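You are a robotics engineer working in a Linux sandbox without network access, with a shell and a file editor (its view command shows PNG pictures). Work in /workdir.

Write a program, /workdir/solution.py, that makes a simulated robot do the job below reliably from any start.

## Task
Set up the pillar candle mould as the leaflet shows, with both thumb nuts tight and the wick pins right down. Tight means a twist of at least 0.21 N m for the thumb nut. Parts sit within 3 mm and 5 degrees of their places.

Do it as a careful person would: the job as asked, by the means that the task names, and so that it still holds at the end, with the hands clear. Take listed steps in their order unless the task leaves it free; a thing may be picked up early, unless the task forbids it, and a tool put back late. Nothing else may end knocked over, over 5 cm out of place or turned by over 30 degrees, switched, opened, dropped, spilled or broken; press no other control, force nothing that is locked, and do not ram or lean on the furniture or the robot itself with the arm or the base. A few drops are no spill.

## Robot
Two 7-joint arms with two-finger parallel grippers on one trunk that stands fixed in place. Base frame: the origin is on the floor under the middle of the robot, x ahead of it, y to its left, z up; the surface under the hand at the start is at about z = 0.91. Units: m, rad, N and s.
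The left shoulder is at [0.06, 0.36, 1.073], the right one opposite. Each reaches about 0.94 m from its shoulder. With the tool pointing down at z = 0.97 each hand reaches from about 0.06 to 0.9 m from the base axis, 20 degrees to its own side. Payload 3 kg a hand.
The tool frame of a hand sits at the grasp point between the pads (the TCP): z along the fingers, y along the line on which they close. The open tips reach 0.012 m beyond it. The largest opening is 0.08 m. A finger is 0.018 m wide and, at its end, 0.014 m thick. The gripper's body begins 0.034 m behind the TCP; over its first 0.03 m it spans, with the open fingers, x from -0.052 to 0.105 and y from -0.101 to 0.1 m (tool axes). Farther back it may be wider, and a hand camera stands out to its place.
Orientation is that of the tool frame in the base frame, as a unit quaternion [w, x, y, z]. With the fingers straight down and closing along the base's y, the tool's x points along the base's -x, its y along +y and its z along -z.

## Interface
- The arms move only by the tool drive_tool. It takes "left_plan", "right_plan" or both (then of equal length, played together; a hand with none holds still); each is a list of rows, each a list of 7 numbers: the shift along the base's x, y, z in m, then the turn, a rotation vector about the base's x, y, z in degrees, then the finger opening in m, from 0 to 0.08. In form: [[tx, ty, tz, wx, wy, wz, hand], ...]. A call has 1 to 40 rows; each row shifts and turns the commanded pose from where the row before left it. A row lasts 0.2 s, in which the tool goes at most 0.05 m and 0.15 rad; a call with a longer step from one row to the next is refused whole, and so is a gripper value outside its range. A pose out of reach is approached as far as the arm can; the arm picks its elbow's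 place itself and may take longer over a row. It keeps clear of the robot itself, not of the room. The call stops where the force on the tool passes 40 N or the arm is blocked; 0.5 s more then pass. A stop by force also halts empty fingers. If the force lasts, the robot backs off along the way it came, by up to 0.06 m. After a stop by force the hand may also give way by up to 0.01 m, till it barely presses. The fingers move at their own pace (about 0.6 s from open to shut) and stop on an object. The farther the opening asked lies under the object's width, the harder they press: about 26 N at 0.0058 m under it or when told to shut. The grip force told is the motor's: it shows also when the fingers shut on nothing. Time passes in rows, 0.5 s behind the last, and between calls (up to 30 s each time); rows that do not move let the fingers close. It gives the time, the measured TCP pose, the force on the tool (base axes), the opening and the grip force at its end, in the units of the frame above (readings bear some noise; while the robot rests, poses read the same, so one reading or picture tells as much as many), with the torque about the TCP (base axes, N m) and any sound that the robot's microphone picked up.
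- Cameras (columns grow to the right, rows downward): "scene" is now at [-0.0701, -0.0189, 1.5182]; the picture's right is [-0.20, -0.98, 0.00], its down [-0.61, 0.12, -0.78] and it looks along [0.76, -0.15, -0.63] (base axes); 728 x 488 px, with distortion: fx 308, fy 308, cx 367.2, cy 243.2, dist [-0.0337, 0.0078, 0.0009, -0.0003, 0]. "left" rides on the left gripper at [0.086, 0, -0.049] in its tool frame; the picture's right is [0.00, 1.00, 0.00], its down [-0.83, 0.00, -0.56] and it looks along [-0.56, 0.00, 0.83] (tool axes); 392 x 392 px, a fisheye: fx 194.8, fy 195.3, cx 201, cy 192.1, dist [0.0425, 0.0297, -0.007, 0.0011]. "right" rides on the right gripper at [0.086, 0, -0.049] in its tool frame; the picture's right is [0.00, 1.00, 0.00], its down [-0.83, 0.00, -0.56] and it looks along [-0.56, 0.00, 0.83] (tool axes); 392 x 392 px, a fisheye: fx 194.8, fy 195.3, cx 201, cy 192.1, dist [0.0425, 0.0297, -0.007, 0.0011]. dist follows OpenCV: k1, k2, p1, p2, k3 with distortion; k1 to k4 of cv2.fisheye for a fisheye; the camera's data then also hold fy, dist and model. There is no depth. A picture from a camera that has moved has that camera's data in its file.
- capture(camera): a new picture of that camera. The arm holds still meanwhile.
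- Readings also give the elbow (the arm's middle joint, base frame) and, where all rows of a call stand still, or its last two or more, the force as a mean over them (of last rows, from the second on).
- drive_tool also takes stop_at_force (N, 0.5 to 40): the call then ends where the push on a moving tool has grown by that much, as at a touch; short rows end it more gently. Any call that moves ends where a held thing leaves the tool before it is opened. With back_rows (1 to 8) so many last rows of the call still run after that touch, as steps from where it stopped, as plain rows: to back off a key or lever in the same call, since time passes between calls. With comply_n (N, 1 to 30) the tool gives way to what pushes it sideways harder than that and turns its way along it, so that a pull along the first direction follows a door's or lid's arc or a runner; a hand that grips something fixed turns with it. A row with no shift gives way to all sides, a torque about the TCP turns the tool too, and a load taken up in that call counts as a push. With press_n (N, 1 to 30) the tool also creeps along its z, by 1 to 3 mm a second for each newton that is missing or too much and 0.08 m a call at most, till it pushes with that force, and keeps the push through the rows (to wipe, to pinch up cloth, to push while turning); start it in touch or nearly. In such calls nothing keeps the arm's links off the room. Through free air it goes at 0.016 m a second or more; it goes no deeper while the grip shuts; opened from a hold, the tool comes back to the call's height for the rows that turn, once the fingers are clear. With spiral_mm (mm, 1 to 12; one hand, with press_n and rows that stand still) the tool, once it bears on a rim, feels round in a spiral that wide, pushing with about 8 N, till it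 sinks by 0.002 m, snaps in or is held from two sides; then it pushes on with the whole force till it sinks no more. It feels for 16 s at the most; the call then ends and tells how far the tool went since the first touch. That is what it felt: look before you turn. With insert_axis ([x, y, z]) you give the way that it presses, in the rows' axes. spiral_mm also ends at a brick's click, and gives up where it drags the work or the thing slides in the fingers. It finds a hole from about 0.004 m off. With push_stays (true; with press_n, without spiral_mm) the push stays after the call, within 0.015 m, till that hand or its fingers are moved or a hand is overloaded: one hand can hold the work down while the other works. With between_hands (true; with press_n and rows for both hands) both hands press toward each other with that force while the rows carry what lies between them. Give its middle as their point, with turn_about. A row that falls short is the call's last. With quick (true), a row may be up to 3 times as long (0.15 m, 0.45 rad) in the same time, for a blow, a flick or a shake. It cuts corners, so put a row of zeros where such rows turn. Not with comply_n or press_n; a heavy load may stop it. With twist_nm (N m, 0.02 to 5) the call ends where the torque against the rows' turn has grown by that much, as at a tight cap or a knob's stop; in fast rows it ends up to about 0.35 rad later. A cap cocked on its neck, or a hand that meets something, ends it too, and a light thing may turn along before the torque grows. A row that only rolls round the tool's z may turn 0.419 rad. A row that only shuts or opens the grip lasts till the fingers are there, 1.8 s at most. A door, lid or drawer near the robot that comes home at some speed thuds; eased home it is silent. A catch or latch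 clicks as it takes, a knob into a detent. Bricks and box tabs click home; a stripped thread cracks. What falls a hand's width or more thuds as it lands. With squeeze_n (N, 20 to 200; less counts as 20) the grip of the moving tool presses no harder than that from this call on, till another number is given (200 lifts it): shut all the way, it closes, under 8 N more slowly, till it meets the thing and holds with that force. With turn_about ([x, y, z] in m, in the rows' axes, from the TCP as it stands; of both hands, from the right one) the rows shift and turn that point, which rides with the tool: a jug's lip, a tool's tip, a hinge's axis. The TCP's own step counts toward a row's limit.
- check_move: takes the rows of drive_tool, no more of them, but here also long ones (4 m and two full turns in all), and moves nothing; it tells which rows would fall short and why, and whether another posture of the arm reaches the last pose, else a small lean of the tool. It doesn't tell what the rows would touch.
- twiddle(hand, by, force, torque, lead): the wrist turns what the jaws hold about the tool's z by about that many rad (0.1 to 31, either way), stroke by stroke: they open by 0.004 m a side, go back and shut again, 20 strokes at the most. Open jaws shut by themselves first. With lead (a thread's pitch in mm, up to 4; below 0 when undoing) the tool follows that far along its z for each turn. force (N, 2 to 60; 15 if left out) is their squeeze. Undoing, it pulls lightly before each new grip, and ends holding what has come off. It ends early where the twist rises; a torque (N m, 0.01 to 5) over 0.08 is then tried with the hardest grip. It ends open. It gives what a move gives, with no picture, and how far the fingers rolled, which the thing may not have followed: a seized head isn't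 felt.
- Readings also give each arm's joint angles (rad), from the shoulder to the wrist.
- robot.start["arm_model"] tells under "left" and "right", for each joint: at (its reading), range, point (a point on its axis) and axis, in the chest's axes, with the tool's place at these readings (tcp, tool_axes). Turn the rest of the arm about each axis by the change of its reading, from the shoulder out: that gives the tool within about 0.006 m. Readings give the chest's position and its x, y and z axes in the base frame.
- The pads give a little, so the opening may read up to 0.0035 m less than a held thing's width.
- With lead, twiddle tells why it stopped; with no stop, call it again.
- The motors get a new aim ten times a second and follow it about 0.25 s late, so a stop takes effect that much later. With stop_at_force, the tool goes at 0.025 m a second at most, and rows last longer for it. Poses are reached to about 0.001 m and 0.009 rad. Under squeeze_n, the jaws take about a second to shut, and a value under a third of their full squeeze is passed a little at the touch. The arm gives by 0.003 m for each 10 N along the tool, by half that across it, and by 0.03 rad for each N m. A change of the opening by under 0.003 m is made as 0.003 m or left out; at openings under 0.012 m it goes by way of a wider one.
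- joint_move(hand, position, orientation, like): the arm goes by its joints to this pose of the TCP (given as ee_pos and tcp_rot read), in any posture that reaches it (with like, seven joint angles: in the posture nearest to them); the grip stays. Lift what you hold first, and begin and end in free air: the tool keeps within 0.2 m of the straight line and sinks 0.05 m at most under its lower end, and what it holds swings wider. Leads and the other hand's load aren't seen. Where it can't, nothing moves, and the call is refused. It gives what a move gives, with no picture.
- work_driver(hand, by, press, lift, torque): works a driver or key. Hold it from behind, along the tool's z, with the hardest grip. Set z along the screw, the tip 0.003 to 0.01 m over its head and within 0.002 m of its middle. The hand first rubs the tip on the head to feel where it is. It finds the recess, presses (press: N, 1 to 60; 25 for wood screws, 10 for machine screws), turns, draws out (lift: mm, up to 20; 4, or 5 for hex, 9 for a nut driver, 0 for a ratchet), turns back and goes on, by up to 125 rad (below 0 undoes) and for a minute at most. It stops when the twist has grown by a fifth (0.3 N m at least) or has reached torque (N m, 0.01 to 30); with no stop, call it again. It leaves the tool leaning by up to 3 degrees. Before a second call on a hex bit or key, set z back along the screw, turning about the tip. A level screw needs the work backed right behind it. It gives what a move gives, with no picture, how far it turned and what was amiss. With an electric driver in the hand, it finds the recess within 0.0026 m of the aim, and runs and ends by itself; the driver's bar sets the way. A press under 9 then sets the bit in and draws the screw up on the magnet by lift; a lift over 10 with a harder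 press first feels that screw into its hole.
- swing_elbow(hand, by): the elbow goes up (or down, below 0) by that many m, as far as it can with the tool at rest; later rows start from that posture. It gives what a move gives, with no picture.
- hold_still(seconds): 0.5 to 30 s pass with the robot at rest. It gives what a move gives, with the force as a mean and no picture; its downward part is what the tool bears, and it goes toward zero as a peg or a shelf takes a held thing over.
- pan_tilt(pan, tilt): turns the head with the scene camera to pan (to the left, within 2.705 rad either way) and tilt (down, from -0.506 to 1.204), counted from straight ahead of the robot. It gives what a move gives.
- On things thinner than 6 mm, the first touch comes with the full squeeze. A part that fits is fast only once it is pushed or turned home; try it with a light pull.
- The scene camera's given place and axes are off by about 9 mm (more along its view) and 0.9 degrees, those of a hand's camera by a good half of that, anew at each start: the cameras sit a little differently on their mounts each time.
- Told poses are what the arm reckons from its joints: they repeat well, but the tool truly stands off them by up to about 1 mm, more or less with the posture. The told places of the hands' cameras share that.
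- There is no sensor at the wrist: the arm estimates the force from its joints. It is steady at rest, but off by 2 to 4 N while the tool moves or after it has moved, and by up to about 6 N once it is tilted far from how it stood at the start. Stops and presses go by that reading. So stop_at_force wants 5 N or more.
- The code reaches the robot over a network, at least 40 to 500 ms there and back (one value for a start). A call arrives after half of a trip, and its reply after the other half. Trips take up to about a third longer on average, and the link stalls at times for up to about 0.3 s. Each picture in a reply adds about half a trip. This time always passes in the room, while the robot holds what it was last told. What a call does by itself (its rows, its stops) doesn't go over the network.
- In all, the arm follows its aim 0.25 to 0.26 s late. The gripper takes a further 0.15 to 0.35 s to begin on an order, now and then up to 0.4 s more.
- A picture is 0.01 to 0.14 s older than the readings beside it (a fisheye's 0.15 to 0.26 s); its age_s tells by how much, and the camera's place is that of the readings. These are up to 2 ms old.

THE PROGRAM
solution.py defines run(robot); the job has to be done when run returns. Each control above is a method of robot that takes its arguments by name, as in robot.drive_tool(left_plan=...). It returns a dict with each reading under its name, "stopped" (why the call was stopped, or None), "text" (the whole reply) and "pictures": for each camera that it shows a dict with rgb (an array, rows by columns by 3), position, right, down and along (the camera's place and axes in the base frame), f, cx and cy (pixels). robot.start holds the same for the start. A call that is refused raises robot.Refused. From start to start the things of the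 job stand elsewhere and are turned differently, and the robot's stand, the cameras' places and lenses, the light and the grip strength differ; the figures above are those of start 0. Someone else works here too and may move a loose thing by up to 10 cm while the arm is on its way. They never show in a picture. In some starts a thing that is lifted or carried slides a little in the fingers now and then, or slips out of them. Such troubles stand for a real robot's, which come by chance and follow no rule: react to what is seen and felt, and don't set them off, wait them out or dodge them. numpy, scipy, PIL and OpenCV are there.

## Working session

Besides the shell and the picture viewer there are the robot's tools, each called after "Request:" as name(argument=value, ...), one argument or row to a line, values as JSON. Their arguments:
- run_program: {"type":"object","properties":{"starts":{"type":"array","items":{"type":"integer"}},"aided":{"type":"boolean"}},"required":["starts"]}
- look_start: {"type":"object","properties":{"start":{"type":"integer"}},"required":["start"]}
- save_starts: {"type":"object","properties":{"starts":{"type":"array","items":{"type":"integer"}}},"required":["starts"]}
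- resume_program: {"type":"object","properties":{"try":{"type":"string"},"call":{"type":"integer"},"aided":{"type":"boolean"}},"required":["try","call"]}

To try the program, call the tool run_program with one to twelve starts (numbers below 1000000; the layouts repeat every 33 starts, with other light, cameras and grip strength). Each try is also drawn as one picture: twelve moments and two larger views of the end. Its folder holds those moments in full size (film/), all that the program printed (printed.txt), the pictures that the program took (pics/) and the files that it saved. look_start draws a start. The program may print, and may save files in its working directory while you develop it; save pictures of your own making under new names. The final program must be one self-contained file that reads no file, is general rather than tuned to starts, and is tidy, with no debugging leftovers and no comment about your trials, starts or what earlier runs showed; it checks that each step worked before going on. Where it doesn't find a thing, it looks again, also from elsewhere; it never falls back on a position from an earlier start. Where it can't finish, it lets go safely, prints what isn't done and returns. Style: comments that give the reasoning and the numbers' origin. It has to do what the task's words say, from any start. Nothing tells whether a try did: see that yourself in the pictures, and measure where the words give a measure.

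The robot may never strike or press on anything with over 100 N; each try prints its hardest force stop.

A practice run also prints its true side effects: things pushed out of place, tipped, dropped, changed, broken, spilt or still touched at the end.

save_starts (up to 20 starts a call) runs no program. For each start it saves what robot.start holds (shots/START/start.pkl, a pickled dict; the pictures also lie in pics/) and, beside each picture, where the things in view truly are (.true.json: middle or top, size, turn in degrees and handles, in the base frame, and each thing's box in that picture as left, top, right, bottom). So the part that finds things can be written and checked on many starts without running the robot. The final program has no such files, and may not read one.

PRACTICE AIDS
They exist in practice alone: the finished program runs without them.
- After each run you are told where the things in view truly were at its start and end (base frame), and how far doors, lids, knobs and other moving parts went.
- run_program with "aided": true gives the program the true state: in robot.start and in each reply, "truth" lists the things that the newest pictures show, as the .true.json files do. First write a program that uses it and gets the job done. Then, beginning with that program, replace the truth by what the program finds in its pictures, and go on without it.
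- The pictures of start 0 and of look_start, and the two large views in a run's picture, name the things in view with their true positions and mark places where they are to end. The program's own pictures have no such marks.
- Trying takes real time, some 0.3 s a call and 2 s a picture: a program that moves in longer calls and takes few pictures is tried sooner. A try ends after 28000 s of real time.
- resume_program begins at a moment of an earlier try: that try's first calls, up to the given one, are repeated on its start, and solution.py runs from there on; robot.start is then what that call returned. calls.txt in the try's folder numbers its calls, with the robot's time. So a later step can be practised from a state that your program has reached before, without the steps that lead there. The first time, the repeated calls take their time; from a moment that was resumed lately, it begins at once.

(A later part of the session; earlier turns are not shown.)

```bash
cd /workdir && ls -la src dev bak runs | head -120 && wc -l src/*.py && cat src/0*.py src/10*.py
```

```text
bak:
total 12
drwxr-xr-x  3 agent agent 4096 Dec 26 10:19 .
drwxr-xr-x 10 agent agent 4096 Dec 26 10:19 ..
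drwxr-xr-x  2 agent agent 4096 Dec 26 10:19 src_023

dev:
total 284
drwxr-xr-x  2 agent agent  4096 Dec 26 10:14 .
drwxr-xr-x 10 agent agent  4096 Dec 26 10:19 ..
-rw-r--r--  1 agent agent  1024 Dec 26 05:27 P0.pkl
-rw-r--r--  1 agent agent  1062 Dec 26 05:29 P0cam.pkl
-rw-r--r--  1 agent agent  1062 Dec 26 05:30 P0tcp.pkl
-rw-r--r--  1 agent agent  3454 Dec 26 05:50 aid.py
-rw-r--r--  1 agent agent  1001 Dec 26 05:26 ba1.py
-rw-r--r--  1 agent agent  6179 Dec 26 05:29 ba2.py
-rw-r--r--  1 agent agent  1797 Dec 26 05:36 base0.py
-rw-r--r--  1 agent agent  1130 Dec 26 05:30 base1.py
-rw-r--r--  1 agent agent  1956 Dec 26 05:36 base2.py
-rw-r--r--  1 agent agent   857 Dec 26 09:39 calls.py
-rw-r--r--  1 agent agent  2746 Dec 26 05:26 cam.py
-rw-r--r--  1 agent agent   794 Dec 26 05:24 chk1.py
-rw-r--r--  1 agent agent  1726 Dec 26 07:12 col.py
-rw-r--r--  1 agent agent  4339 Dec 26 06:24 core.py
-rw-r--r--  1 agent agent  2163 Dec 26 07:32 e1.py
-rw-r--r--  1 agent agent   707 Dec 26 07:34 e2.py
-rw-r--r--  1 agent agent   554 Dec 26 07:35 e3.py
-rw-r--r--  1 agent agent   740 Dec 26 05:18 ex1.py
-rw-r--r--  1 agent agent  2007 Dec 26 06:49 ex10.py
-rw-r--r--  1 agent agent  1488 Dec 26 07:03 ex11.py
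-rw-r--r--  1 agent agent  1885 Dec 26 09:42 ex12.py
-rw-r--r--  1 agent agent  1596 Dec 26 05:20 ex2.py
-rw-r--r--  1 agent agent  1724 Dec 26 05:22 ex3.py
-rw-r--r--  1 agent agent  1279 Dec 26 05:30 ex4.py
-rw-r--r--  1 agent agent  1163 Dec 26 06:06 ex5.py
-rw-r--r--  1 agent agent  1012 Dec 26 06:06 ex6.py
-rw-r--r--  1 agent agent   815 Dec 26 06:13 ex7.py
-rw-r--r--  1 agent agent   969 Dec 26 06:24 ex8.py
-rw-r--r--  1 agent agent  1310 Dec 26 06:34 ex9.py
-rw-r--r--  1 agent agent 12288 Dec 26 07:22 fit020.pkl
-rw-r--r--  1 agent agent  1129 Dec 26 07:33 mklog.py
-rw-r--r--  1 agent agent   654 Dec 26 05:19 mont.py
-rw-r--r--  1 agent agent  2723 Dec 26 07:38 p1.py
-rw-r--r--  1 agent agent  2065 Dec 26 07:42 p2.py
-rw-r--r--  1 agent agent   894 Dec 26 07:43 p3.py
-rw-r--r--  1 agent agent  1024 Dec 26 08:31 plot.py
-rw-r--r--  1 agent agent   668 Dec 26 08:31 q1.py
-rw-r--r--  1 agent agent  1105 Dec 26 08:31 q2.py
-rw-r--r--  1 agent agent   725 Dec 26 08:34 q3.py
-rw-r--r--  1 agent agent  2109 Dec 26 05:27 rect.py
-rw-r--r--  1 agent agent   759 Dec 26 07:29 replay.py
-rw-r--r--  1 agent agent  2650 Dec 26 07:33 scene_0.pkl
-rw-r--r--  1 agent agent  2650 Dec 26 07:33 scene_1.pkl
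-rw-r--r--  1 agent agent  2650 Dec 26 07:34 scene_10.pkl
-rw-r--r--  1 agent agent  2650 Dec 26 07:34 scene_11.pkl
-rw-r--r--  1 agent agent  2650 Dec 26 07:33 scene_2.pkl
-rw-r--r--  1 agent agent  2650 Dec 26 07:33 scene_3.pkl
-rw-r--r--  1 agent agent  2650 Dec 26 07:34 scene_4.pkl
-rw-r--r--  1 agent agent  2650 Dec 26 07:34 scene_5.pkl
-rw-r--r--  1 agent agent  2650 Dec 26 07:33 scene_6.pkl
-rw-r--r--  1 agent agent  2650 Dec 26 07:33 scene_7.pkl
-rw-r--r--  1 agent agent  2650 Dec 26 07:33 scene_8.pkl
-rw-r--r--  1 agent agent  1327 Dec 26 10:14 slides.py
-rw-r--r--  1 agent agent   855 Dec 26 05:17 summ.py
-rw-r--r--  1 agent agent  1050 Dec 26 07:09 sv1.py
-rw-r--r--  1 agent agent    93 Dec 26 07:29 sv2.py
-rw-r--r--  1 agent agent  1347 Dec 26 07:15 t1.py
-rw-r--r--  1 agent agent   617 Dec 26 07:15 t2.py
-rw-r--r--  1 agent agent  1052 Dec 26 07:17 t3.py
-rw-r--r--  1 agent agent   734 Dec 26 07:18 t4.py
-rw-r--r--  1 agent agent  1188 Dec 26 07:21 t5.py
-rw-r--r--  1 agent agent  1307 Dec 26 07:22 t6.py
-rw-r--r--  1 agent agent  1960 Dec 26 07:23 t7.py
-rw-r--r--  1 agent agent   734 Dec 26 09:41 wall.py
-rw-r--r--  1 agent agent  1323 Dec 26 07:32 wrap.py

runs:
total 216
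drwxr-xr-x 54 agent agent 4096 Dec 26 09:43 .
drwxr-xr-x 10 agent agent 4096 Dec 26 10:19 ..
drwxr-xr-x  4 agent agent 4096 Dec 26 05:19 003_start0
drwxr-xr-x  4 agent agent 4096 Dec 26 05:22 004_start0
drwxr-xr-x  4 agent agent 4096 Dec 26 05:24 005_start0
drwxr-xr-x  4 agent agent 4096 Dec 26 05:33 006_start0
drwxr-xr-x  3 agent agent 4096 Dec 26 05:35 007_start11
drwxr-xr-x  4 agent agent 4096 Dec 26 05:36 008_start11
drwxr-xr-x  4 agent agent 4096 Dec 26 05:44 009_start11
drwxr-xr-x  4 agent agent 4096 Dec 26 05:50 010_start11
drwxr-xr-x  4 agent agent 4096 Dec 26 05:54 011_start11
drwxr-xr-x  4 agent agent 4096 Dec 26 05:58 012_start11
drwxr-xr-x  4 agent agent 4096 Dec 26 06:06 013_start11
drwxr-xr-x  4 agent agent 4096 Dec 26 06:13 014_start11
drwxr-xr-x  4 agent agent 4096 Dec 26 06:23 015_start11
drwxr-xr-x  4 agent agent 4096 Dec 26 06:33 016_start11
drwxr-xr-x  4 agent agent 4096 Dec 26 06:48 017_start11
drwxr-xr-x  4 agent agent 4096 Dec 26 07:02 018_start11
drwxr-xr-x  4 agent agent 4096 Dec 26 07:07 019_start11
drwxr-xr-x  4 agent agent 4096 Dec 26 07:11 020_start13
drwxr-xr-x  4 agent agent 4096 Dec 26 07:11 020_start24
drwxr-xr-x  4 agent agent 4096 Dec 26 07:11 020_start25
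drwxr-xr-x  4 agent agent 4096 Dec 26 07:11 020_start4
drwxr-xr-x  4 agent agent 4096 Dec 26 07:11 020_start7
drwxr-xr-x  4 agent agent 4096 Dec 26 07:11 020_start8
drwxr-xr-x  4 agent agent 4096 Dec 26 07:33 021_start0
drwxr-xr-x  4 agent agent 4096 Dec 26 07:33 021_start1
drwxr-xr-x  4 agent agent 4096 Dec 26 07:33 021_start10
drwxr-xr-x  4 agent agent 4096 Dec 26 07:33 021_start11
drwxr-xr-x  4 agent agent 4096 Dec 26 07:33 021_start2
drwxr-xr-x  4 agent agent 4096 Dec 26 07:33 021_start3
drwxr-xr-x  4 agent agent 4096 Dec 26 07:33 021_start4
drwxr-xr-x  4 agent agent 4096 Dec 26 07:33 021_start5
drwxr-xr-x  4 agent agent 4096 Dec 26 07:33 021_start6
drwxr-xr-x  4 agent agent 4096 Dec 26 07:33 021_start7
drwxr-xr-x  4 agent agent 4096 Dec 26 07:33 021_start8
drwxr-xr-x  4 agent agent 4096 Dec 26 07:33 021_start9
drwxr-xr-x  4 agent agent 4096 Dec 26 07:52 022_start10
drwxr-xr-x  4 agent agent 4096 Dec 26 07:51 022_start12
drwxr-xr-x  4 agent agent 4096 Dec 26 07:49 022_start29
drwxr-xr-x  4 agent agent 4096 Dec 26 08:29 022_start9
drwxr-xr-x  4 agent agent 4096 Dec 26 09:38 023_start13
  250 src/10_shapes.py
  352 src/20_vision.py
  204 src/30_motion.py
  189 src/40_bench.py
  193 src/50_plan.py
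  378 src/60_job.py
 1566 total
"""Set up the pillar candle mould: cones, tubes, clamp bar, thumb nuts, wick pins.

Every part is found in the pictures of the hand cameras: first roughly by its colour, then
closely by fitting its outline.  The right hand assembles; the left one only brings near what
the right one cannot reach.  Lengths are in metres and angles in degrees.
"""
from itertools import islice
from typing import NamedTuple

import cv2
import numpy as np
from scipy.spatial.transform import Rotation

# ---------------------------------------------------------------------------------------------
# The parts.  Sizes are those of the mould kit, measured on it; heights count from a part's foot.
# ---------------------------------------------------------------------------------------------
TABLE = 0.910                      # the worktop's height, from the robot's description
SIZES = ("narrow", "medium", "wide")
CONE_COLOUR = dict(zip(SIZES, ("red", "yellow", "blue")))       # as the leaflet pairs them
CONE_RADIUS = dict(zip(SIZES, (0.0220, 0.0255, 0.0290)))
TUBE_RADIUS = dict(zip(SIZES, (0.0210, 0.0245, 0.0280)))
POCKET_RADIUS = dict(zip(SIZES, (0.0231, 0.0267, 0.0303)))      # at the rim of the chamfer
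POCKET_AT = dict(zip(SIZES, (-0.064, 0.0, 0.064)))              # along the plate, from its middle
STUD_AT = (-0.106, 0.106)
PLATE_HEIGHT, STUD_HEIGHT = 0.018, 0.136
FLANGE_HEIGHT, CONE_HEIGHT, TUBE_HEIGHT = 0.014, 0.024, 0.080
BAR_HEIGHT, NUT_HEIGHT, NUT_RADIUS = 0.012, 0.015, 0.0147
PIN_SHAFT, PIN_LENGTH, PIN_HEAD_RADIUS = 0.101, 0.121, 0.00675
WICK_HOLE_RADIUS = 0.0039                                       # in the bar, at the rim of the chamfer
PINS_IN_HOLDER = [(x, 0, 0.006) for x in (-0.045, 0, 0.045)]    # their feet, in the holder's frame
LEAFLET_LEAN = 29
# Where each part's foot ends up, above the plate's foot: the parts stack on one another.
CONE_SEAT = PLATE_HEIGHT - 0.006                                # the pockets are 6 mm deep
TUBE_SEAT = CONE_SEAT + FLANGE_HEIGHT
BAR_SEAT = TUBE_SEAT + TUBE_HEIGHT
NUT_SEAT = BAR_SEAT + BAR_HEIGHT
PIN_SEAT = NUT_SEAT - PIN_SHAFT                                 # the head rests on the bar
# The tilts at which a fallen part can come to rest on the worktop; a pin lies on its head and its tip.
FALLEN = {"cone": (90, 180), "nut": (90, 180), "tube": (90,), "pin": (87.2,)}
PITCH = 0.00125                                                 # of the M8 studs
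THREAD = 0.007                     # a nut slides down its stud to this far over the bar; then the thread bites

X, Y, Z = np.eye(3)


def turn(axis, degrees):
    return Rotation.from_rotvec(np.radians(degrees) * np.asarray(axis, float)).as_matrix()


def wrap(degrees):
    return (degrees + 180) % 360 - 180


def heading(vector):
    return np.degrees(np.arctan2(vector[1], vector[0]))


def angle_between(a, b):
    return np.degrees(np.arctan2(np.linalg.norm(np.cross(a, b)), np.dot(a, b)))


def unit(v):
    return v / (np.linalg.norm(v, axis=-1, keepdims=True) + 1e-12)


def ramp(value, zero, one):
    return np.clip((value - zero) / (one - zero), 0, 1)


class Solid:
    """An upright cylinder (no width given) or box in its part's own frame."""

    def __init__(self, half_length, bottom, top, half_width=None, x=0.0):
        self.round = half_width is None
        self.centre = np.array([x, 0, (bottom + top) / 2])
        self.half = np.array([half_length, half_width or half_length, (top - bottom) / 2])

    def entry(self, eye, points, grow):
        """For rays from eye through points: how far along each enters (1 = at its point), or inf."""
        o, d, half = eye - self.centre, points - eye + 1e-12, self.half + grow
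        a, b = (-half - o) / d, (half - o) / d
        near, far = np.minimum(a, b).max(1), np.maximum(a, b).min(1)
        if self.round:
            dd, od = (d[:, :2] ** 2).sum(1), d[:, :2] @ o[:2]
            room = od ** 2 - dd * (o[:2] @ o[:2] - half[0] ** 2)
            root = np.sqrt(np.maximum(room, 0))
            near = np.maximum(near, (-od - root) / dd)
            far = np.where(room > 0, np.minimum(far, (-od + root) / dd), -np.inf)
        return np.where((near < far) & (far > 0), near, np.inf)

    def edges(self, eye, spacing):
        """Points and tangents on all the curves that may bound the solid as seen from eye."""
        c, h = self.centre, self.half
        if not self.round:
            return [segment(c + h * (s * u + t * v - w), c + h * (s * u + t * v + w), spacing)
                    for u, v, w in ((X, Y, Z), (Y, Z, X), (Z, X, Y)) for s in (-1, 1) for t in (-1, 1)]
        curves = [circle(c + s * h[2] * Z, h[0], spacing) for s in (-1, 1)]
        away = np.linalg.norm((eye - c)[:2])
        if away > h[0]:
            for side in (-1, 1):
                rim = c + turn(Z, heading(eye - c) + side * np.degrees(np.arccos(h[0] / away))) @ X * h[0]
                curves.append(segment(rim - h[2] * Z, rim + h[2] * Z, spacing))
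        return curves


def segment(a, b, spacing):
    count = int(np.clip(np.linalg.norm(b - a) / spacing, 1, 50))
    return a + (b - a) * (np.arange(count)[:, None] + 0.5) / count, np.tile(unit(b - a), (count, 1))


def circle(centre, radius, spacing):
    count = int(np.clip(2 * np.pi * radius / spacing, 12, 60))
    t = np.arange(count) * 2 * np.pi / count
    out = np.stack([np.cos(t), np.sin(t), 0 * t], 1)
    return centre + radius * out, np.cross(Z, out)


def solids_of(kind, size):
    if kind == "cone":
        r = CONE_RADIUS[size]
        return [Solid(r, 0.0008, FLANGE_HEIGHT), Solid(r - 0.0042, FLANGE_HEIGHT - 0.001, 0.021),
                Solid(r - 0.0055, 0.020, CONE_HEIGHT)]
    if kind == "tube":
        return [Solid(TUBE_RADIUS[size], 0, TUBE_HEIGHT)]
    return {"plate": [Solid(0.125, 0, PLATE_HEIGHT, 0.042)] + [Solid(0.004, 0, STUD_HEIGHT, x=x) for x in STUD_AT],
            "bar": [Solid(0.120, 0, BAR_HEIGHT, 0.010)],
            "nut": [Solid(NUT_RADIUS, 0.004, NUT_HEIGHT), Solid(0.008, 0, 0.005)],
            "pin": [Solid(PIN_HEAD_RADIUS, PIN_SHAFT, PIN_LENGTH), Solid(0.00185, 0, PIN_SHAFT + 0.001)],
            "holder": [Solid(0.070, 0, 0.045, 0.025)],
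            "leaflet": [Solid(0.003, 0, 0.305, 0.22)]}[kind]      # an A3 sheet, with 1 cm to spare each side


class Thing:
    """A part: p is the middle of its foot, R its axes (x along it, z up when it stands)."""

    def __init__(self, kind, size=None, p=(0, 0, TABLE), R=np.eye(3)):
        self.kind, self.size = kind, size
        self.colour = CONE_COLOUR[size] if kind == "cone" else kind
        self.name = f"{size} {kind}" if size else kind
        self.p, self.R = np.array(p, float), np.array(R)
        self.solids = solids_of(kind, size)
        self.sighted = 0           # how many points of its outline the last fit had in sight ...
        self.support = 0.0         # ... and what share of them it found in the pictures
        self.seat = None           # where its foot belongs, in the plate's frame
        self.rims = {}             # the open holes in its top: place along it, and radius
        if kind in ("plate", "bar"):
            self.rims = {POCKET_AT[s]: POCKET_RADIUS[s] if kind == "plate" else WICK_HOLE_RADIUS for s in SIZES}

    def moved(self, p, R=None):
        return Thing(self.kind, self.size, p, self.R if R is None else R)

    def centred(self, middle, R=None):
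        R = self.R if R is None else R
        return self.moved(middle - R @ self.solids[0].centre, R)

    def resting(self, R):
        """A copy with these axes that touches the worktop, with its middle over this one's."""
        copy = self.centred(self.middle, R)
        return copy.moved(copy.p + (TABLE - (copy.p[2] if copy.tilt < 1 else copy.heights()[0])) * Z)

    def world(self, local):
        return self.p + np.asarray(local) @ self.R.T

    def local(self, world):
        return (world - self.p) @ self.R

    @property
    def middle(self):
        """The middle of the main solid, which is the one that the fingers take."""
        return self.world(self.solids[0].centre)

    @property
    def tilt(self):
        return angle_between(self.R[:, 2], Z)

    @property
    def has_heading(self):
        return not self.solids[0].round or 5 < self.tilt < 175

    @property
    def width(self):
        """What the fingers close on."""
        return 2 * self.solids[0].half[1]

    def heights(self):
        balls = self.cloud()
        return (balls[:, 2] - balls[:, 3]).min(), (balls[:, 2] + balls[:, 3]).max()

    def entry(self, eye, points, grow=-0.00015):
        eye, points = self.local(eye), self.local(points)
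        return np.min([solid.entry(eye, points, grow) for solid in self.solids], 0)

    def outline(self, eye, spacing):
        """The edges that show from eye: points, tangents, outward normals of their sight planes,
        and which of them are plain steps of brightness rather than the border of a colour."""
        eye, found = self.local(eye), []
        for solid in self.solids[:1 if self.kind == "pin" else None]:             # a pin's shaft mirrors the room
            if solid is not self.solids[0] and solid.half[0] < 0.6 * spacing:     # too thin to show two edges
                continue
            points, tangents = (np.vstack(part) for part in zip(*solid.edges(eye, spacing)))
            keep = np.all([np.isinf(other.entry(eye, points, -0.00015)) for other in self.solids], 0)
            if self.kind == "plate":               # its foot blends into its shadow; the studs' tips are rounded
                keep &= (points[:, 2] > PLATE_HEIGHT - 1e-6) & (points[:, 2] < STUD_HEIGHT - 0.003)
            found.append((points[keep], tangents[keep], points[keep] - solid.centre, np.full(keep.sum(), self.kind == "plate")))
        for x, radius in self.rims.items():
            centre = np.array([x, 0, 2 * self.solids[0].half[2]])
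            points, tangents = circle(centre, radius, spacing)
            if self.kind == "plate" or radius > 2 * spacing:
                found.append((points, tangents, points - centre, np.ones(len(points), bool)))
        points, tangents, outward, plain = (np.concatenate(part) for part in zip(*found))
        normals = unit(np.cross(tangents, points - eye))
        normals *= np.sign((normals * outward).sum(1))[:, None]
        return self.world(points), tangents @ self.R.T, normals @ self.R.T, plain

    def cloud(self):
        """Balls (x, y, z, radius) that cover the part's skin, for clearance tests."""
        balls = []
        for solid in self.solids:
            c, h = solid.centre, solid.half
            if solid.round and h[0] < 0.005:
                points, radius = np.linspace(c - h[2] * Z, c + (h[2] - 0.002) * Z, int(h[2] / 0.003) + 2), h[0]
            elif solid.round:
                levels = np.linspace(-h[2], h[2], int(h[2] / 0.008) + 2)
                points, radius = np.vstack([circle(c + z * Z, h[0], 0.009)[0] for z in levels]), 0.0
            else:
                ticks = [np.linspace(-k, k, int(k / 0.006) + 2) for k in h]
                grid = np.stack(np.meshgrid(*ticks), -1).reshape(-1, 3)
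                points, radius = c + grid[(abs(grid) > h - 1e-9).any(1)], 0.0
            balls.append(np.column_stack([self.world(points), np.full(len(points), radius)]))
        return np.vstack(balls)


# ---------------------------------------------------------------------------------------------
# The hand, in its tool frame (from the robot's description; boxes as x0, x1, y0, y1, z0, z1).
# ---------------------------------------------------------------------------------------------
HAND_BODY = [(-0.024, 0.024, -0.102, 0.102, -0.060, -0.034),    # the body, slimmer at its foot
             (-0.032, 0.032, -0.104, 0.104, -0.105, -0.060),
             (-0.053, 0.000, -0.018, 0.018, -0.080, -0.034),    # the block on its back
             (0.066, 0.106, -0.020, 0.020, -0.075, -0.034),     # the camera ...
             (0.020, 0.080, -0.008, 0.008, -0.100, -0.050),     # ... and its stalk
             (-0.044, 0.044, -0.044, 0.044, -0.280, -0.105)]    # the wrist


def finger_boxes(opening):
    """A finger is 18 mm wide and 15 mm thick at its end, and spreads out towards the body."""
    gap = opening / 2
    return [(-wide, wide, *sorted((side * gap, side * (gap + thick))), back, front)
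            for side in (-1, 1) for wide, thick, back, front in ((0.009, 0.015, -0.008, 0.012), (0.011, 0.027, -0.034, -0.008))]

cat: 'src/0*.py': No such file or directory
```

```bash
cd /workdir && cat src/20*.py
```

```text
# ---------------------------------------------------------------------------------------------
# Seeing
# ---------------------------------------------------------------------------------------------
CAMERA_PLACE = np.array([0.086, 0, -0.049])                    # in the tool frame, as described
CAMERA_AXES = np.array([[0, 1, 0], [-0.8272, 0, -0.5619], [-0.5619, 0, 0.8272]]).T
WORKTOP = (0.40, 1.06, -0.72, 0.30)                            # x and y range that the arms can work in
CELL = 0.002                                                   # of the maps on which parts are sought

# The parts' colours against the worktop's, as the hand cameras show them.
PAINT = {"red": (0.64, 0.26, 0.24), "yellow": (0.72, 0.60, 0.24), "blue": (0.25, 0.36, 0.61),
         "nut": (0.73, 0.59, 0.28), "bar": (0.49, 0.78, 0.59), "holder": (0.76, 0.62, 0.48)}
# Edges are sought in the mix of red, green and blue in which a part's own colour cancels, so that
# its shading makes none.  The clear tubes only tint what is behind them, and the pins are dark.
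EDGE_MIX = {name: 1.2 * unit(np.multiply(rgb, sum(rgb) / np.dot(rgb, rgb)) - 1) for name, rgb in PAINT.items()}
EDGE_MIX.update(tube=np.array([-1, 0, 1]), pin=np.full(3, -0.2))


class View:
    """A hand camera's picture with its pose.  mount (shift, turn) corrects the camera's seat."""

    def __init__(self, picture, tcp, opening, mount):
        self.focal = np.array([picture["f"], picture["fy"]])
        self.centre = np.array([picture["cx"], picture["cy"]])
        self.dist, self.mount = np.array(picture["dist"]), mount
        u, _, vt = np.linalg.svd(np.array([picture["right"], picture["down"], picture["along"]]).T)
        self.told_axes = u @ vt                    # told with one decimal more than the tool's turn
        self.tcp, self.tool = np.array(tcp), self.told_axes @ CAMERA_AXES.T
        self.clear = self.mask(picture["rgb"].shape[:2], opening)
        rgb = picture["rgb"].astype(np.float32) + 4          # the offset calms the hue of dark pixels
        self.rgb = cv2.GaussianBlur(rgb / self.white(rgb), (0, 0), 0.6)
        self.maps = {}

    @property
    def eye(self):
        return self.tcp + self.tool @ CAMERA_PLACE + self.told_axes @ self.mount[:3]

    @property
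    def axes(self):
        return self.told_axes @ Rotation.from_rotvec(self.mount[3:]).as_matrix()

    def project(self, points):
        """OpenCV's fisheye model."""
        q = (np.asarray(points) - self.eye) @ self.axes
        off = np.hypot(q[..., 0], q[..., 1]) + 1e-12
        angle = np.arctan2(off, q[..., 2])
        bent = angle * np.polyval([*self.dist[::-1], 1], np.minimum(angle, 1.5) ** 2)
        return (q[..., :2] * (bent / off)[..., None] * self.focal + self.centre).astype(np.float32)

    def mask(self, shape, opening):
        """1 where the picture shows the room: inside the lens's circle and off the hand itself."""
        clear = np.zeros(shape, np.uint8)
        cv2.circle(clear, tuple(int(c) for c in self.centre), int(1.08 * self.focal[0]), 1, -1)
        strips = [(-0.024, 0.024, y, y + 0.02, -0.06, -0.034) for y in np.arange(-0.11, 0.1, 0.02)]
        for box in strips + finger_boxes(opening):
            corners = np.stack(np.meshgrid(box[0:2], box[2:4], box[4:6]), -1).reshape(-1, 3)
            hull = cv2.convexHull(self.project(self.tcp + corners @ self.tool.T).round().astype(np.int32))
            cv2.fillConvexPoly(clear, hull, 0)
            if box in strips:
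                left, top, width, height = cv2.boundingRect(hull)
                clear[max(top + height // 2, 0):, max(left, 0):max(left + width, 0)] = 0
        return cv2.erode(clear, np.ones((7, 7), np.uint8), borderValue=0).astype(np.float32)

    def white(self, rgb):
        """The worktop's colour, which fills most of what lies below the hand."""
        grid = np.stack(np.meshgrid(np.arange(0.52, 0.84, 0.008), np.arange(-0.54, 0.15, 0.008), TABLE), -1)[:, :, 0]
        pixels = self.project(grid)
        weight = sample(self.clear, pixels) / np.linalg.norm(grid - self.eye, axis=-1) ** 2
        colours, weight = sample(rgb, pixels)[weight > 0], weight[weight > 0]
        if len(colours) < 50:
            return np.percentile(rgb[self.clear > 0], 60, axis=0).astype(np.float32)
        pale = colours.min(1) > 0.7 * colours.max(1)
        order = np.argsort(colours.sum(1))
        rank = np.cumsum((weight * (pale + 1e-3))[order])
        return np.median(colours[order][(rank > 0.4 * rank[-1]) & (rank < 0.8 * rank[-1]) & (pale[order] | (pale.sum() < 20))], 0)

    def likeness(self, colour):
        """For each pixel, 0 to 1: how well its hue, taken against the worktop's, suits a kind of part."""
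        if colour not in self.maps:
            log = np.log(cv2.GaussianBlur(self.rgb, (0, 0), 0.7))
            red, blue, light = log[..., 0] - log[..., 1], log[..., 2] - log[..., 1], log.mean(2)
            warm = ramp(red, -0.02, 0.06) * ramp(red, 0.55, 0.4)
            self.maps = {
                "red": ramp(red, 0.45, 0.7),
                "yellow": warm * ramp(blue, -0.55, -0.85),
                "blue": ramp(blue, 0.33, 0.48),
                "nut": warm * ramp(blue, -0.22, -0.5),
                "holder": ramp(red, 0.1, 0.17) * ramp(red, 0.45, 0.35) * ramp(blue, -0.18, -0.28) * ramp(blue, -0.65, -0.5),
                "bar": ramp(red, -0.2, -0.35) * ramp(blue, -0.03, -0.13),
                "tube": ramp(blue - red, 0.06, 0.3) * ramp(blue, 0.45, 0.3) * ramp(blue, -0.05, 0.03),
                "pin": ramp(light, -0.6, -0.95) * ramp(abs(red) + abs(blue), 0.45, 0.25)}
        return self.maps[colour]


def sample(image, pixels, how=cv2.INTER_LINEAR):
    """The image's values at an (n, m, 2) array of pixel places; 0 outside."""
    return cv2.remap(image, pixels.astype(np.float32), None, how)


def match_edges(view, things, scene, reach):
    """Seek the things' outlines in a picture, up to reach pixels to either side of where they should be.

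    Gives for each outline point in sight: whose it is, the point, the pixels that it moves per
    metre, how many pixels away the edge lies, and whether there is an edge at all.
    """
    eye, parts = view.eye, []
    for index, thing in enumerate(things):
        away = np.linalg.norm(thing.middle - eye)
        if away < 0.55:                            # beyond that a pixel spans 3 mm
            outline = thing.outline(eye, 3 * away / view.focal[0])
            parts.append((np.full(len(outline[0]), index), *outline))
    if not parts:
        return None
    owner, points, tangents, normals, plain = (np.concatenate(part) for part in zip(*parts))
    pixels = view.project(points)
    seen = sample(view.clear, pixels[None])[0] > 0.99
    for other in scene:
        foreign = seen & (owner != (things.index(other) if other in things else -1))
        if foreign.any():
            seen[foreign] = other.entry(eye, points[foreign], -0.0005) > 0.999
    if not seen.any():
        return None
    owner, points, tangents, normals, plain, pixels = (a[seen] for a in (owner, points, tangents, normals, plain, pixels))
    along = unit(view.project(points + 0.0005 * tangents) - pixels)
    across = (view.project(points + 0.0005 * normals) - pixels) / 0.0005
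    across -= along * (across * along).sum(1, keepdims=True)
    scale = np.linalg.norm(across, axis=1)
    steps = np.arange(-reach - 1.5, reach + 1.6, 0.5)
    line = pixels[:, None] + steps[None, :, None] * unit(across)[:, None]
    profile = sum(sample(view.rgb, line + k * along[:, None], cv2.INTER_CUBIC) for k in (-1, 0, 1)) / 3
    drop, steps = profile[:, :-4] - profile[:, 4:], steps[2:-2]
    strength = np.linalg.norm(drop, axis=2) / 2    # bare metal may be lighter or darker than the worktop
    for index, thing in enumerate(things):
        own = (owner == index) & ~plain
        if own.any() and thing.colour in EDGE_MIX:
            strength[own] = drop[own] @ EDGE_MIX[thing.colour]
        if own.any() and thing.colour in PAINT:    # the part's colour has to lie inside the edge
            strength[own] *= cv2.blur(sample(view.likeness(thing.colour), line[own, :-4]), (5, 1)) > 0.15
    strength *= sample(view.clear, line[:, 2:-2]) > 0.99
    best = (strength * np.exp(-0.5 * (steps / (1.3 * reach)) ** 2)).argmax(1)
    found = (best > 0) & (best < len(steps) - 1)
    rows, best = np.arange(len(best)), np.clip(best, 1, len(steps) - 2)
    before, peak, after = (strength[rows, best + k] for k in (-1, 0, 1))
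    offset = steps[best] + np.clip(0.25 * (before - after) / (before - 2 * peak + after - 1e-9), -0.5, 0.5)
    offset += 0.25 * ~plain                        # the light worktop bleeds a quarter pixel over a part
    found &= peak > np.array([0.025 if thing.kind in ("tube", "plate") else 0.05 for thing in things])[owner]
    return owner, points, normals * scale[:, None], offset, found


SLIDE = np.eye(6)[[0, 1]]                          # motions (shift, turn) of a round part on the worktop
SLIDE_AND_TURN = np.eye(6)[[0, 1, 5]]              # and of a long one
STILL, LIFT, ANY_MOTION = np.zeros((0, 6)), np.eye(6)[[2]], np.eye(6)


def fit(views, groups, scene, reaches=(6, 4, 2.5, 2), mounts=()):
    """Move groups of things, and the cameras' seats, until the outlines lie on the pictures' edges.

    groups holds (things, motions): the things of a group move as one, by the given motions about
    the first one's middle.  Robust least squares, with the search narrowing from round to round.
    """
    things = [thing for members, _ in groups for thing in members]
    group_of = np.array([g for g, (members, _) in enumerate(groups) for _ in members])
    first = np.cumsum([0] + [len(motions) for _, motions in groups] + [6] * len(mounts))
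    # A pixel of doubt per edge point weighs against 2 cm or 0.2 rad of doubt about a motion.
    damping = np.concatenate([abs(motions) @ np.repeat([50.0, 5.0], 3) for _, motions in groups]
                             + [np.repeat([100.0, 50.0], 3)] * len(mounts)) ** 2
    for reach in reaches:
        jacobians, offsets, seen, hits = [], [], np.zeros(len(things)), np.zeros(len(things))
        for view in views:
            match = match_edges(view, things, scene, reach)
            if match is None:
                continue
            owner, points, gain, offset, found = match
            seen += np.bincount(owner, minlength=len(things))
            hits += np.bincount(owner[found & (abs(offset) < 1.2)], minlength=len(things))
            jacobian = np.zeros((len(owner), first[-1]))
            for g, (members, motions) in enumerate(groups):
                own = group_of[owner] == g
                lever = np.cross(points[own] - members[0].middle, gain[own])
                jacobian[own, first[g]:first[g + 1]] = np.hstack([gain[own], lever]) @ motions.T
            for m, mount in enumerate(mounts, len(groups)):
                if mount is view.mount:
                    lever = np.cross(points - view.eye, gain)
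                    jacobian[:, first[m]:first[m + 1]] = -np.hstack([gain @ view.told_axes, lever @ view.told_axes])
            jacobians.append(jacobian[found])
            offsets.append(offset[found])
        for thing, hit, count in zip(things, hits, seen):
            thing.support, thing.sighted = hit / max(count, 15), count         # a few points prove nothing
        if not jacobians or not first[-1]:
            return
        jacobian, offset, step = np.vstack(jacobians), np.concatenate(offsets), np.zeros(first[-1])
        for width in np.array([1, 0.5, 0.25, 0.25, 0.25]) * reach:
            weighted = jacobian.T / (1 + ((offset - jacobian @ step) / width) ** 2)
            step = np.linalg.solve(weighted @ jacobian + np.diag(damping), weighted @ offset)
        for g, (members, motions) in enumerate(groups):
            motion, pivot = step[first[g]:first[g + 1]] @ motions, members[0].middle
            rotation = Rotation.from_rotvec(motion[3:]).as_matrix()
            for thing in members:
                thing.p, thing.R = pivot + rotation @ (thing.p - pivot) + motion[:3], rotation @ thing.R
        for m, mount in enumerate(mounts, len(groups)):
            mount += step[first[m]:first[m + 1]]


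class Map:
    """A grid over the worktop, on which pictures are laid out as seen at some height."""

    def __init__(self, bounds=WORKTOP):
        self.xy = np.stack(np.meshgrid(np.arange(*bounds[:2], CELL), np.arange(*bounds[2:], CELL)), -1)
        self.top = np.ones(self.xy.shape[:2], np.uint8)        # 1 on the worktop

    def find_top(self, views):
        """The worktop is the hull of the largest pale patch; the wall beyond it has the tubes' tint."""
        pale = self.mean(views, [view.rgb.min(2) for view in views], 0) > 0.75
        pale = cv2.morphologyEx(pale.astype(np.uint8), cv2.MORPH_OPEN, np.ones((9, 9), np.uint8))
        patches = cv2.findContours(pale, cv2.RETR_EXTERNAL, cv2.CHAIN_APPROX_SIMPLE)[0]
        if patches:
            self.top = cv2.fillConvexPoly(0 * pale, cv2.convexHull(max(patches, key=cv2.contourArea)), 1)

    def lay(self, view, image, height):
        """The image on the level at height, and how much each cell counts: near and unhidden ones most."""
        points = np.dstack([self.xy, np.full(self.xy.shape[:2], TABLE + height)])
        pixels = view.project(points)
        weight = sample(view.clear, pixels) * np.minimum(0.3 / np.linalg.norm(points - view.eye, axis=2), 1) ** 3
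        return sample(image, pixels), weight.astype(np.float32)

    def mean(self, views, images, height):
        layers = [self.lay(view, image, height) for view, image in zip(views, images)]
        return sum(value * weight for value, weight in layers) / (sum(weight for _, weight in layers) + 0.03)

    def colour(self, views, colour, height):
        """The views' mean likeness.  Only what truly is at that height adds up; drawings do not."""
        return self.top * self.mean(views, [view.likeness(colour) for view in views], height)

    def grain(self, views, height):
        """The views' mean edge direction, as cosine and sine of twice its angle, so that light-to-dark
        and dark-to-light agree."""
        total, weights = 0, 0.03
        for view in views:
            grey, weight = self.lay(view, np.log(view.rgb.mean(2)), height)
            dx, dy = (cv2.Sobel(cv2.GaussianBlur(grey, (0, 0), 0.7), cv2.CV_32F, k, 1 - k, scale=1 / 8) for k in (1, 0))
            weight = cv2.erode(weight, np.ones((5, 5), np.uint8))
            total = total + np.dstack([dx * dx - dy * dy, 2 * dx * dy]) * (weight / (dx * dx + dy * dy + 0.02 ** 2))[..., None]
            weights = weights + weight
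        return cv2.GaussianBlur(total / weights[..., None], (0, 0), 0.8)

    def distance(self, thing):
        """Of each cell from a thing's main solid, level with that solid's middle."""
        points = np.dstack([self.xy, np.full(self.xy.shape[:2], thing.middle[2])])
        solid = thing.solids[0]
        q = abs(thing.local(points) - solid.centre)
        if solid.round:
            q[..., 0], q[..., 1] = np.hypot(q[..., 0], q[..., 1]), 0
        return np.linalg.norm(np.maximum(q - solid.half, 0), axis=2)

    def peak(self, score):
        index = np.unravel_index(score.argmax(), score.shape)
        return float(score[index]), np.append(self.xy[index], TABLE)


def stencil(thing, margin):
    """Plus over a thing's footprint, minus over a band round it: a blob of just that size scores 1."""
    solid = thing.solids[0]
    span = np.ceil((np.linalg.norm(solid.half) + 2 * margin) / CELL) * CELL
    distance = Map((-span, span + CELL / 2, -span, span + CELL / 2)).distance(
        thing.moved(thing.p - thing.middle * [1, 1, 0]))
    inside, band = distance == 0, (distance > margin) & (distance < 2 * margin)
    return (inside / inside.sum() - band / band.sum()).astype(np.float32)


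def plate_stencil(yaw):
    """The directions of the plate's top edges and pocket rims, in the form that Map.grain gives."""
    span = int(0.135 / CELL)
    corners = [np.array([0.125 * a, 0.042 * b, 0]) for a, b in ((-1, -1), (1, -1), (1, 1), (-1, 1))]
    curves = [segment(corners[k - 1], corners[k], CELL) for k in range(4)]
    curves += [circle(POCKET_AT[size] * X, POCKET_RADIUS[size] - 0.001, CELL) for size in SIZES]
    points, tangents = (np.vstack(part) @ turn(Z, yaw).T for part in zip(*curves))
    kernel = np.zeros((2 * span + 1, 2 * span + 1, 2), np.float32)
    cells, (tx, ty) = np.round(points / CELL).astype(int) + span, tangents.T[:2]
    np.add.at(kernel, (cells[:, 1], cells[:, 0]), np.stack([ty * ty - tx * tx, -2 * tx * ty], 1) / len(points))
    return kernel


def correlate(image, kernel):
    return cv2.filter2D(image, -1, kernel, borderType=cv2.BORDER_CONSTANT)


def seek(views, thing, grid, known, count=1):
    """The count likeliest places on the grid, off the known things, of a thing at its present
    height and tilt: (score, thing)."""
    if thing.kind == "plate":
        grain = grid.grain(views, PLATE_HEIGHT)
        options = [(turn(Z, yaw), sum(correlate(grain[..., k], plate_stencil(yaw)[..., k]) for k in (0, 1)))
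                   for yaw in range(0, 360, 3)]
    else:
        levels = (-0.036, -0.01, 0.02) if thing.kind == "tube" and not thing.has_heading else (0,)
        likeness = np.mean([grid.colour(views, thing.colour, thing.middle[2] - TABLE + level) for level in levels], 0)
        turns = [turn(Z, yaw) @ thing.R for yaw in range(0, 180 if thing.has_heading else 1, 12 if thing.solids[0].round else 3)]
        options = [(R, correlate(likeness.astype(np.float32), stencil(thing.moved(thing.p, R), 0.008))) for R in turns]
    scores, results = np.array([score for _, score in options]), []
    least = thing.solids[0].half[:2].min()
    free = np.all([grid.distance(other) > 0.6 * least for other in known] + [np.ones(scores.shape[1:], bool)], 0)
    for _ in range(count):
        best = (scores * free).reshape(len(options), -1).max(1).argmax()
        score, place = grid.peak(scores[best] * free)
        results.append((score, thing.centred(np.append(place[:2], thing.middle[2]), options[best][0])))
        free &= grid.distance(results[-1][1]) > least
    return results


def line_strength(view, points, aside):
    """How clearly a thin line, lighter or darker than both its sides, runs through each of an (n, m, 3) array of points."""
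    left, middle, right = (sample(view.rgb, view.project(points + k * aside)) for k in (-1, 0, 1))
    strength = np.linalg.norm(middle - (left + right) / 2, axis=2) - np.linalg.norm(left - right, axis=2) / 2
    return np.clip(strength, 0, 0.12) * (sample(view.clear, view.project(points)) > 0.99)


def turn_to_shaft(views, pin):
    """Turn a lying pin about its head to where its shaft shows; give how clearly it does."""
    turns = np.array([turn(Z, yaw) @ pin.R for yaw in np.arange(0, 360, 0.5)])
    points = pin.middle - turns[:, None, :, 2] * np.arange(0.014, PIN_SHAFT + 0.008, 0.002)[:, None]
    aside = 0.0045 * unit(np.cross(Z, turns[:, None, :, 2]))
    strengths = sum(line_strength(view, points, aside) for view in views).mean(1)
    found = pin.centred(pin.middle, turns[strengths.argmax()])
    pin.p, pin.R = found.p, found.R
    return strengths.max() / (np.median(strengths) + 0.005)


def find_leaflet(views):
    """The leaflet, as the leaning plane on which the pictures' ink agrees best, or None."""
    def ink(view):
        grey, clear = np.log(view.rgb.min(2)), view.clear
        fine, coarse = (cv2.GaussianBlur(grey * clear, (0, 0), k) / (cv2.GaussianBlur(clear, (0, 0), k) + 1e-3) for k in (3, 9))
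        return np.clip(fine - coarse, -0.1, 0.1)

    def agreement(x, yaw):
        """For each upright strip of the plane, the mean product of the ink in pairs of pictures."""
        sheet = Thing("leaflet", p=(x, np.mean(WORKTOP[2:]), TABLE), R=turn(Z, yaw) @ turn(Y, LEAFLET_LEAN))
        points = sheet.world(np.stack(np.meshgrid(0, across, np.arange(0.01, 0.29, 0.012)), -1)[:, 0])
        values, weights = [], []
        for view, image in zip(views, inks):
            pixels = view.project(points)
            weights.append(sample(view.clear, pixels) * np.minimum(0.35 / np.linalg.norm(points - view.eye, axis=2), 1) ** 2)
            values.append(sample(image, pixels) * weights[-1])
        pairs = [np.sum(a, 0) ** 2 - np.sum(np.square(a), 0) for a in (values, weights)]
        strips = np.convolve((pairs[0] / (pairs[1] + 0.3)).mean(1), np.ones(41) / 41, "same")      # the sheet's width
        return strips.max(), x, yaw, sheet.moved(sheet.world(across[strips.argmax()] * Y))

    inks, across = [ink(view) for view in views], np.arange(-0.45, 0.45, 0.01)
    coarse = [agreement(x, yaw) for x in np.arange(0.70, 1.02, 0.012) for yaw in range(-20, 21, 5)]
    _, x0, yaw0, _ = max(coarse, key=lambda result: result[0])
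    score, _, _, sheet = max((agreement(x0 + x, yaw0 + yaw) for x in np.linspace(-0.008, 0.008, 5) for yaw in (-3, -1.5, 0, 1.5, 3)),
                             key=lambda result: result[0])
    return sheet if score > 2 * np.median([result[0] for result in coarse]) else None
```

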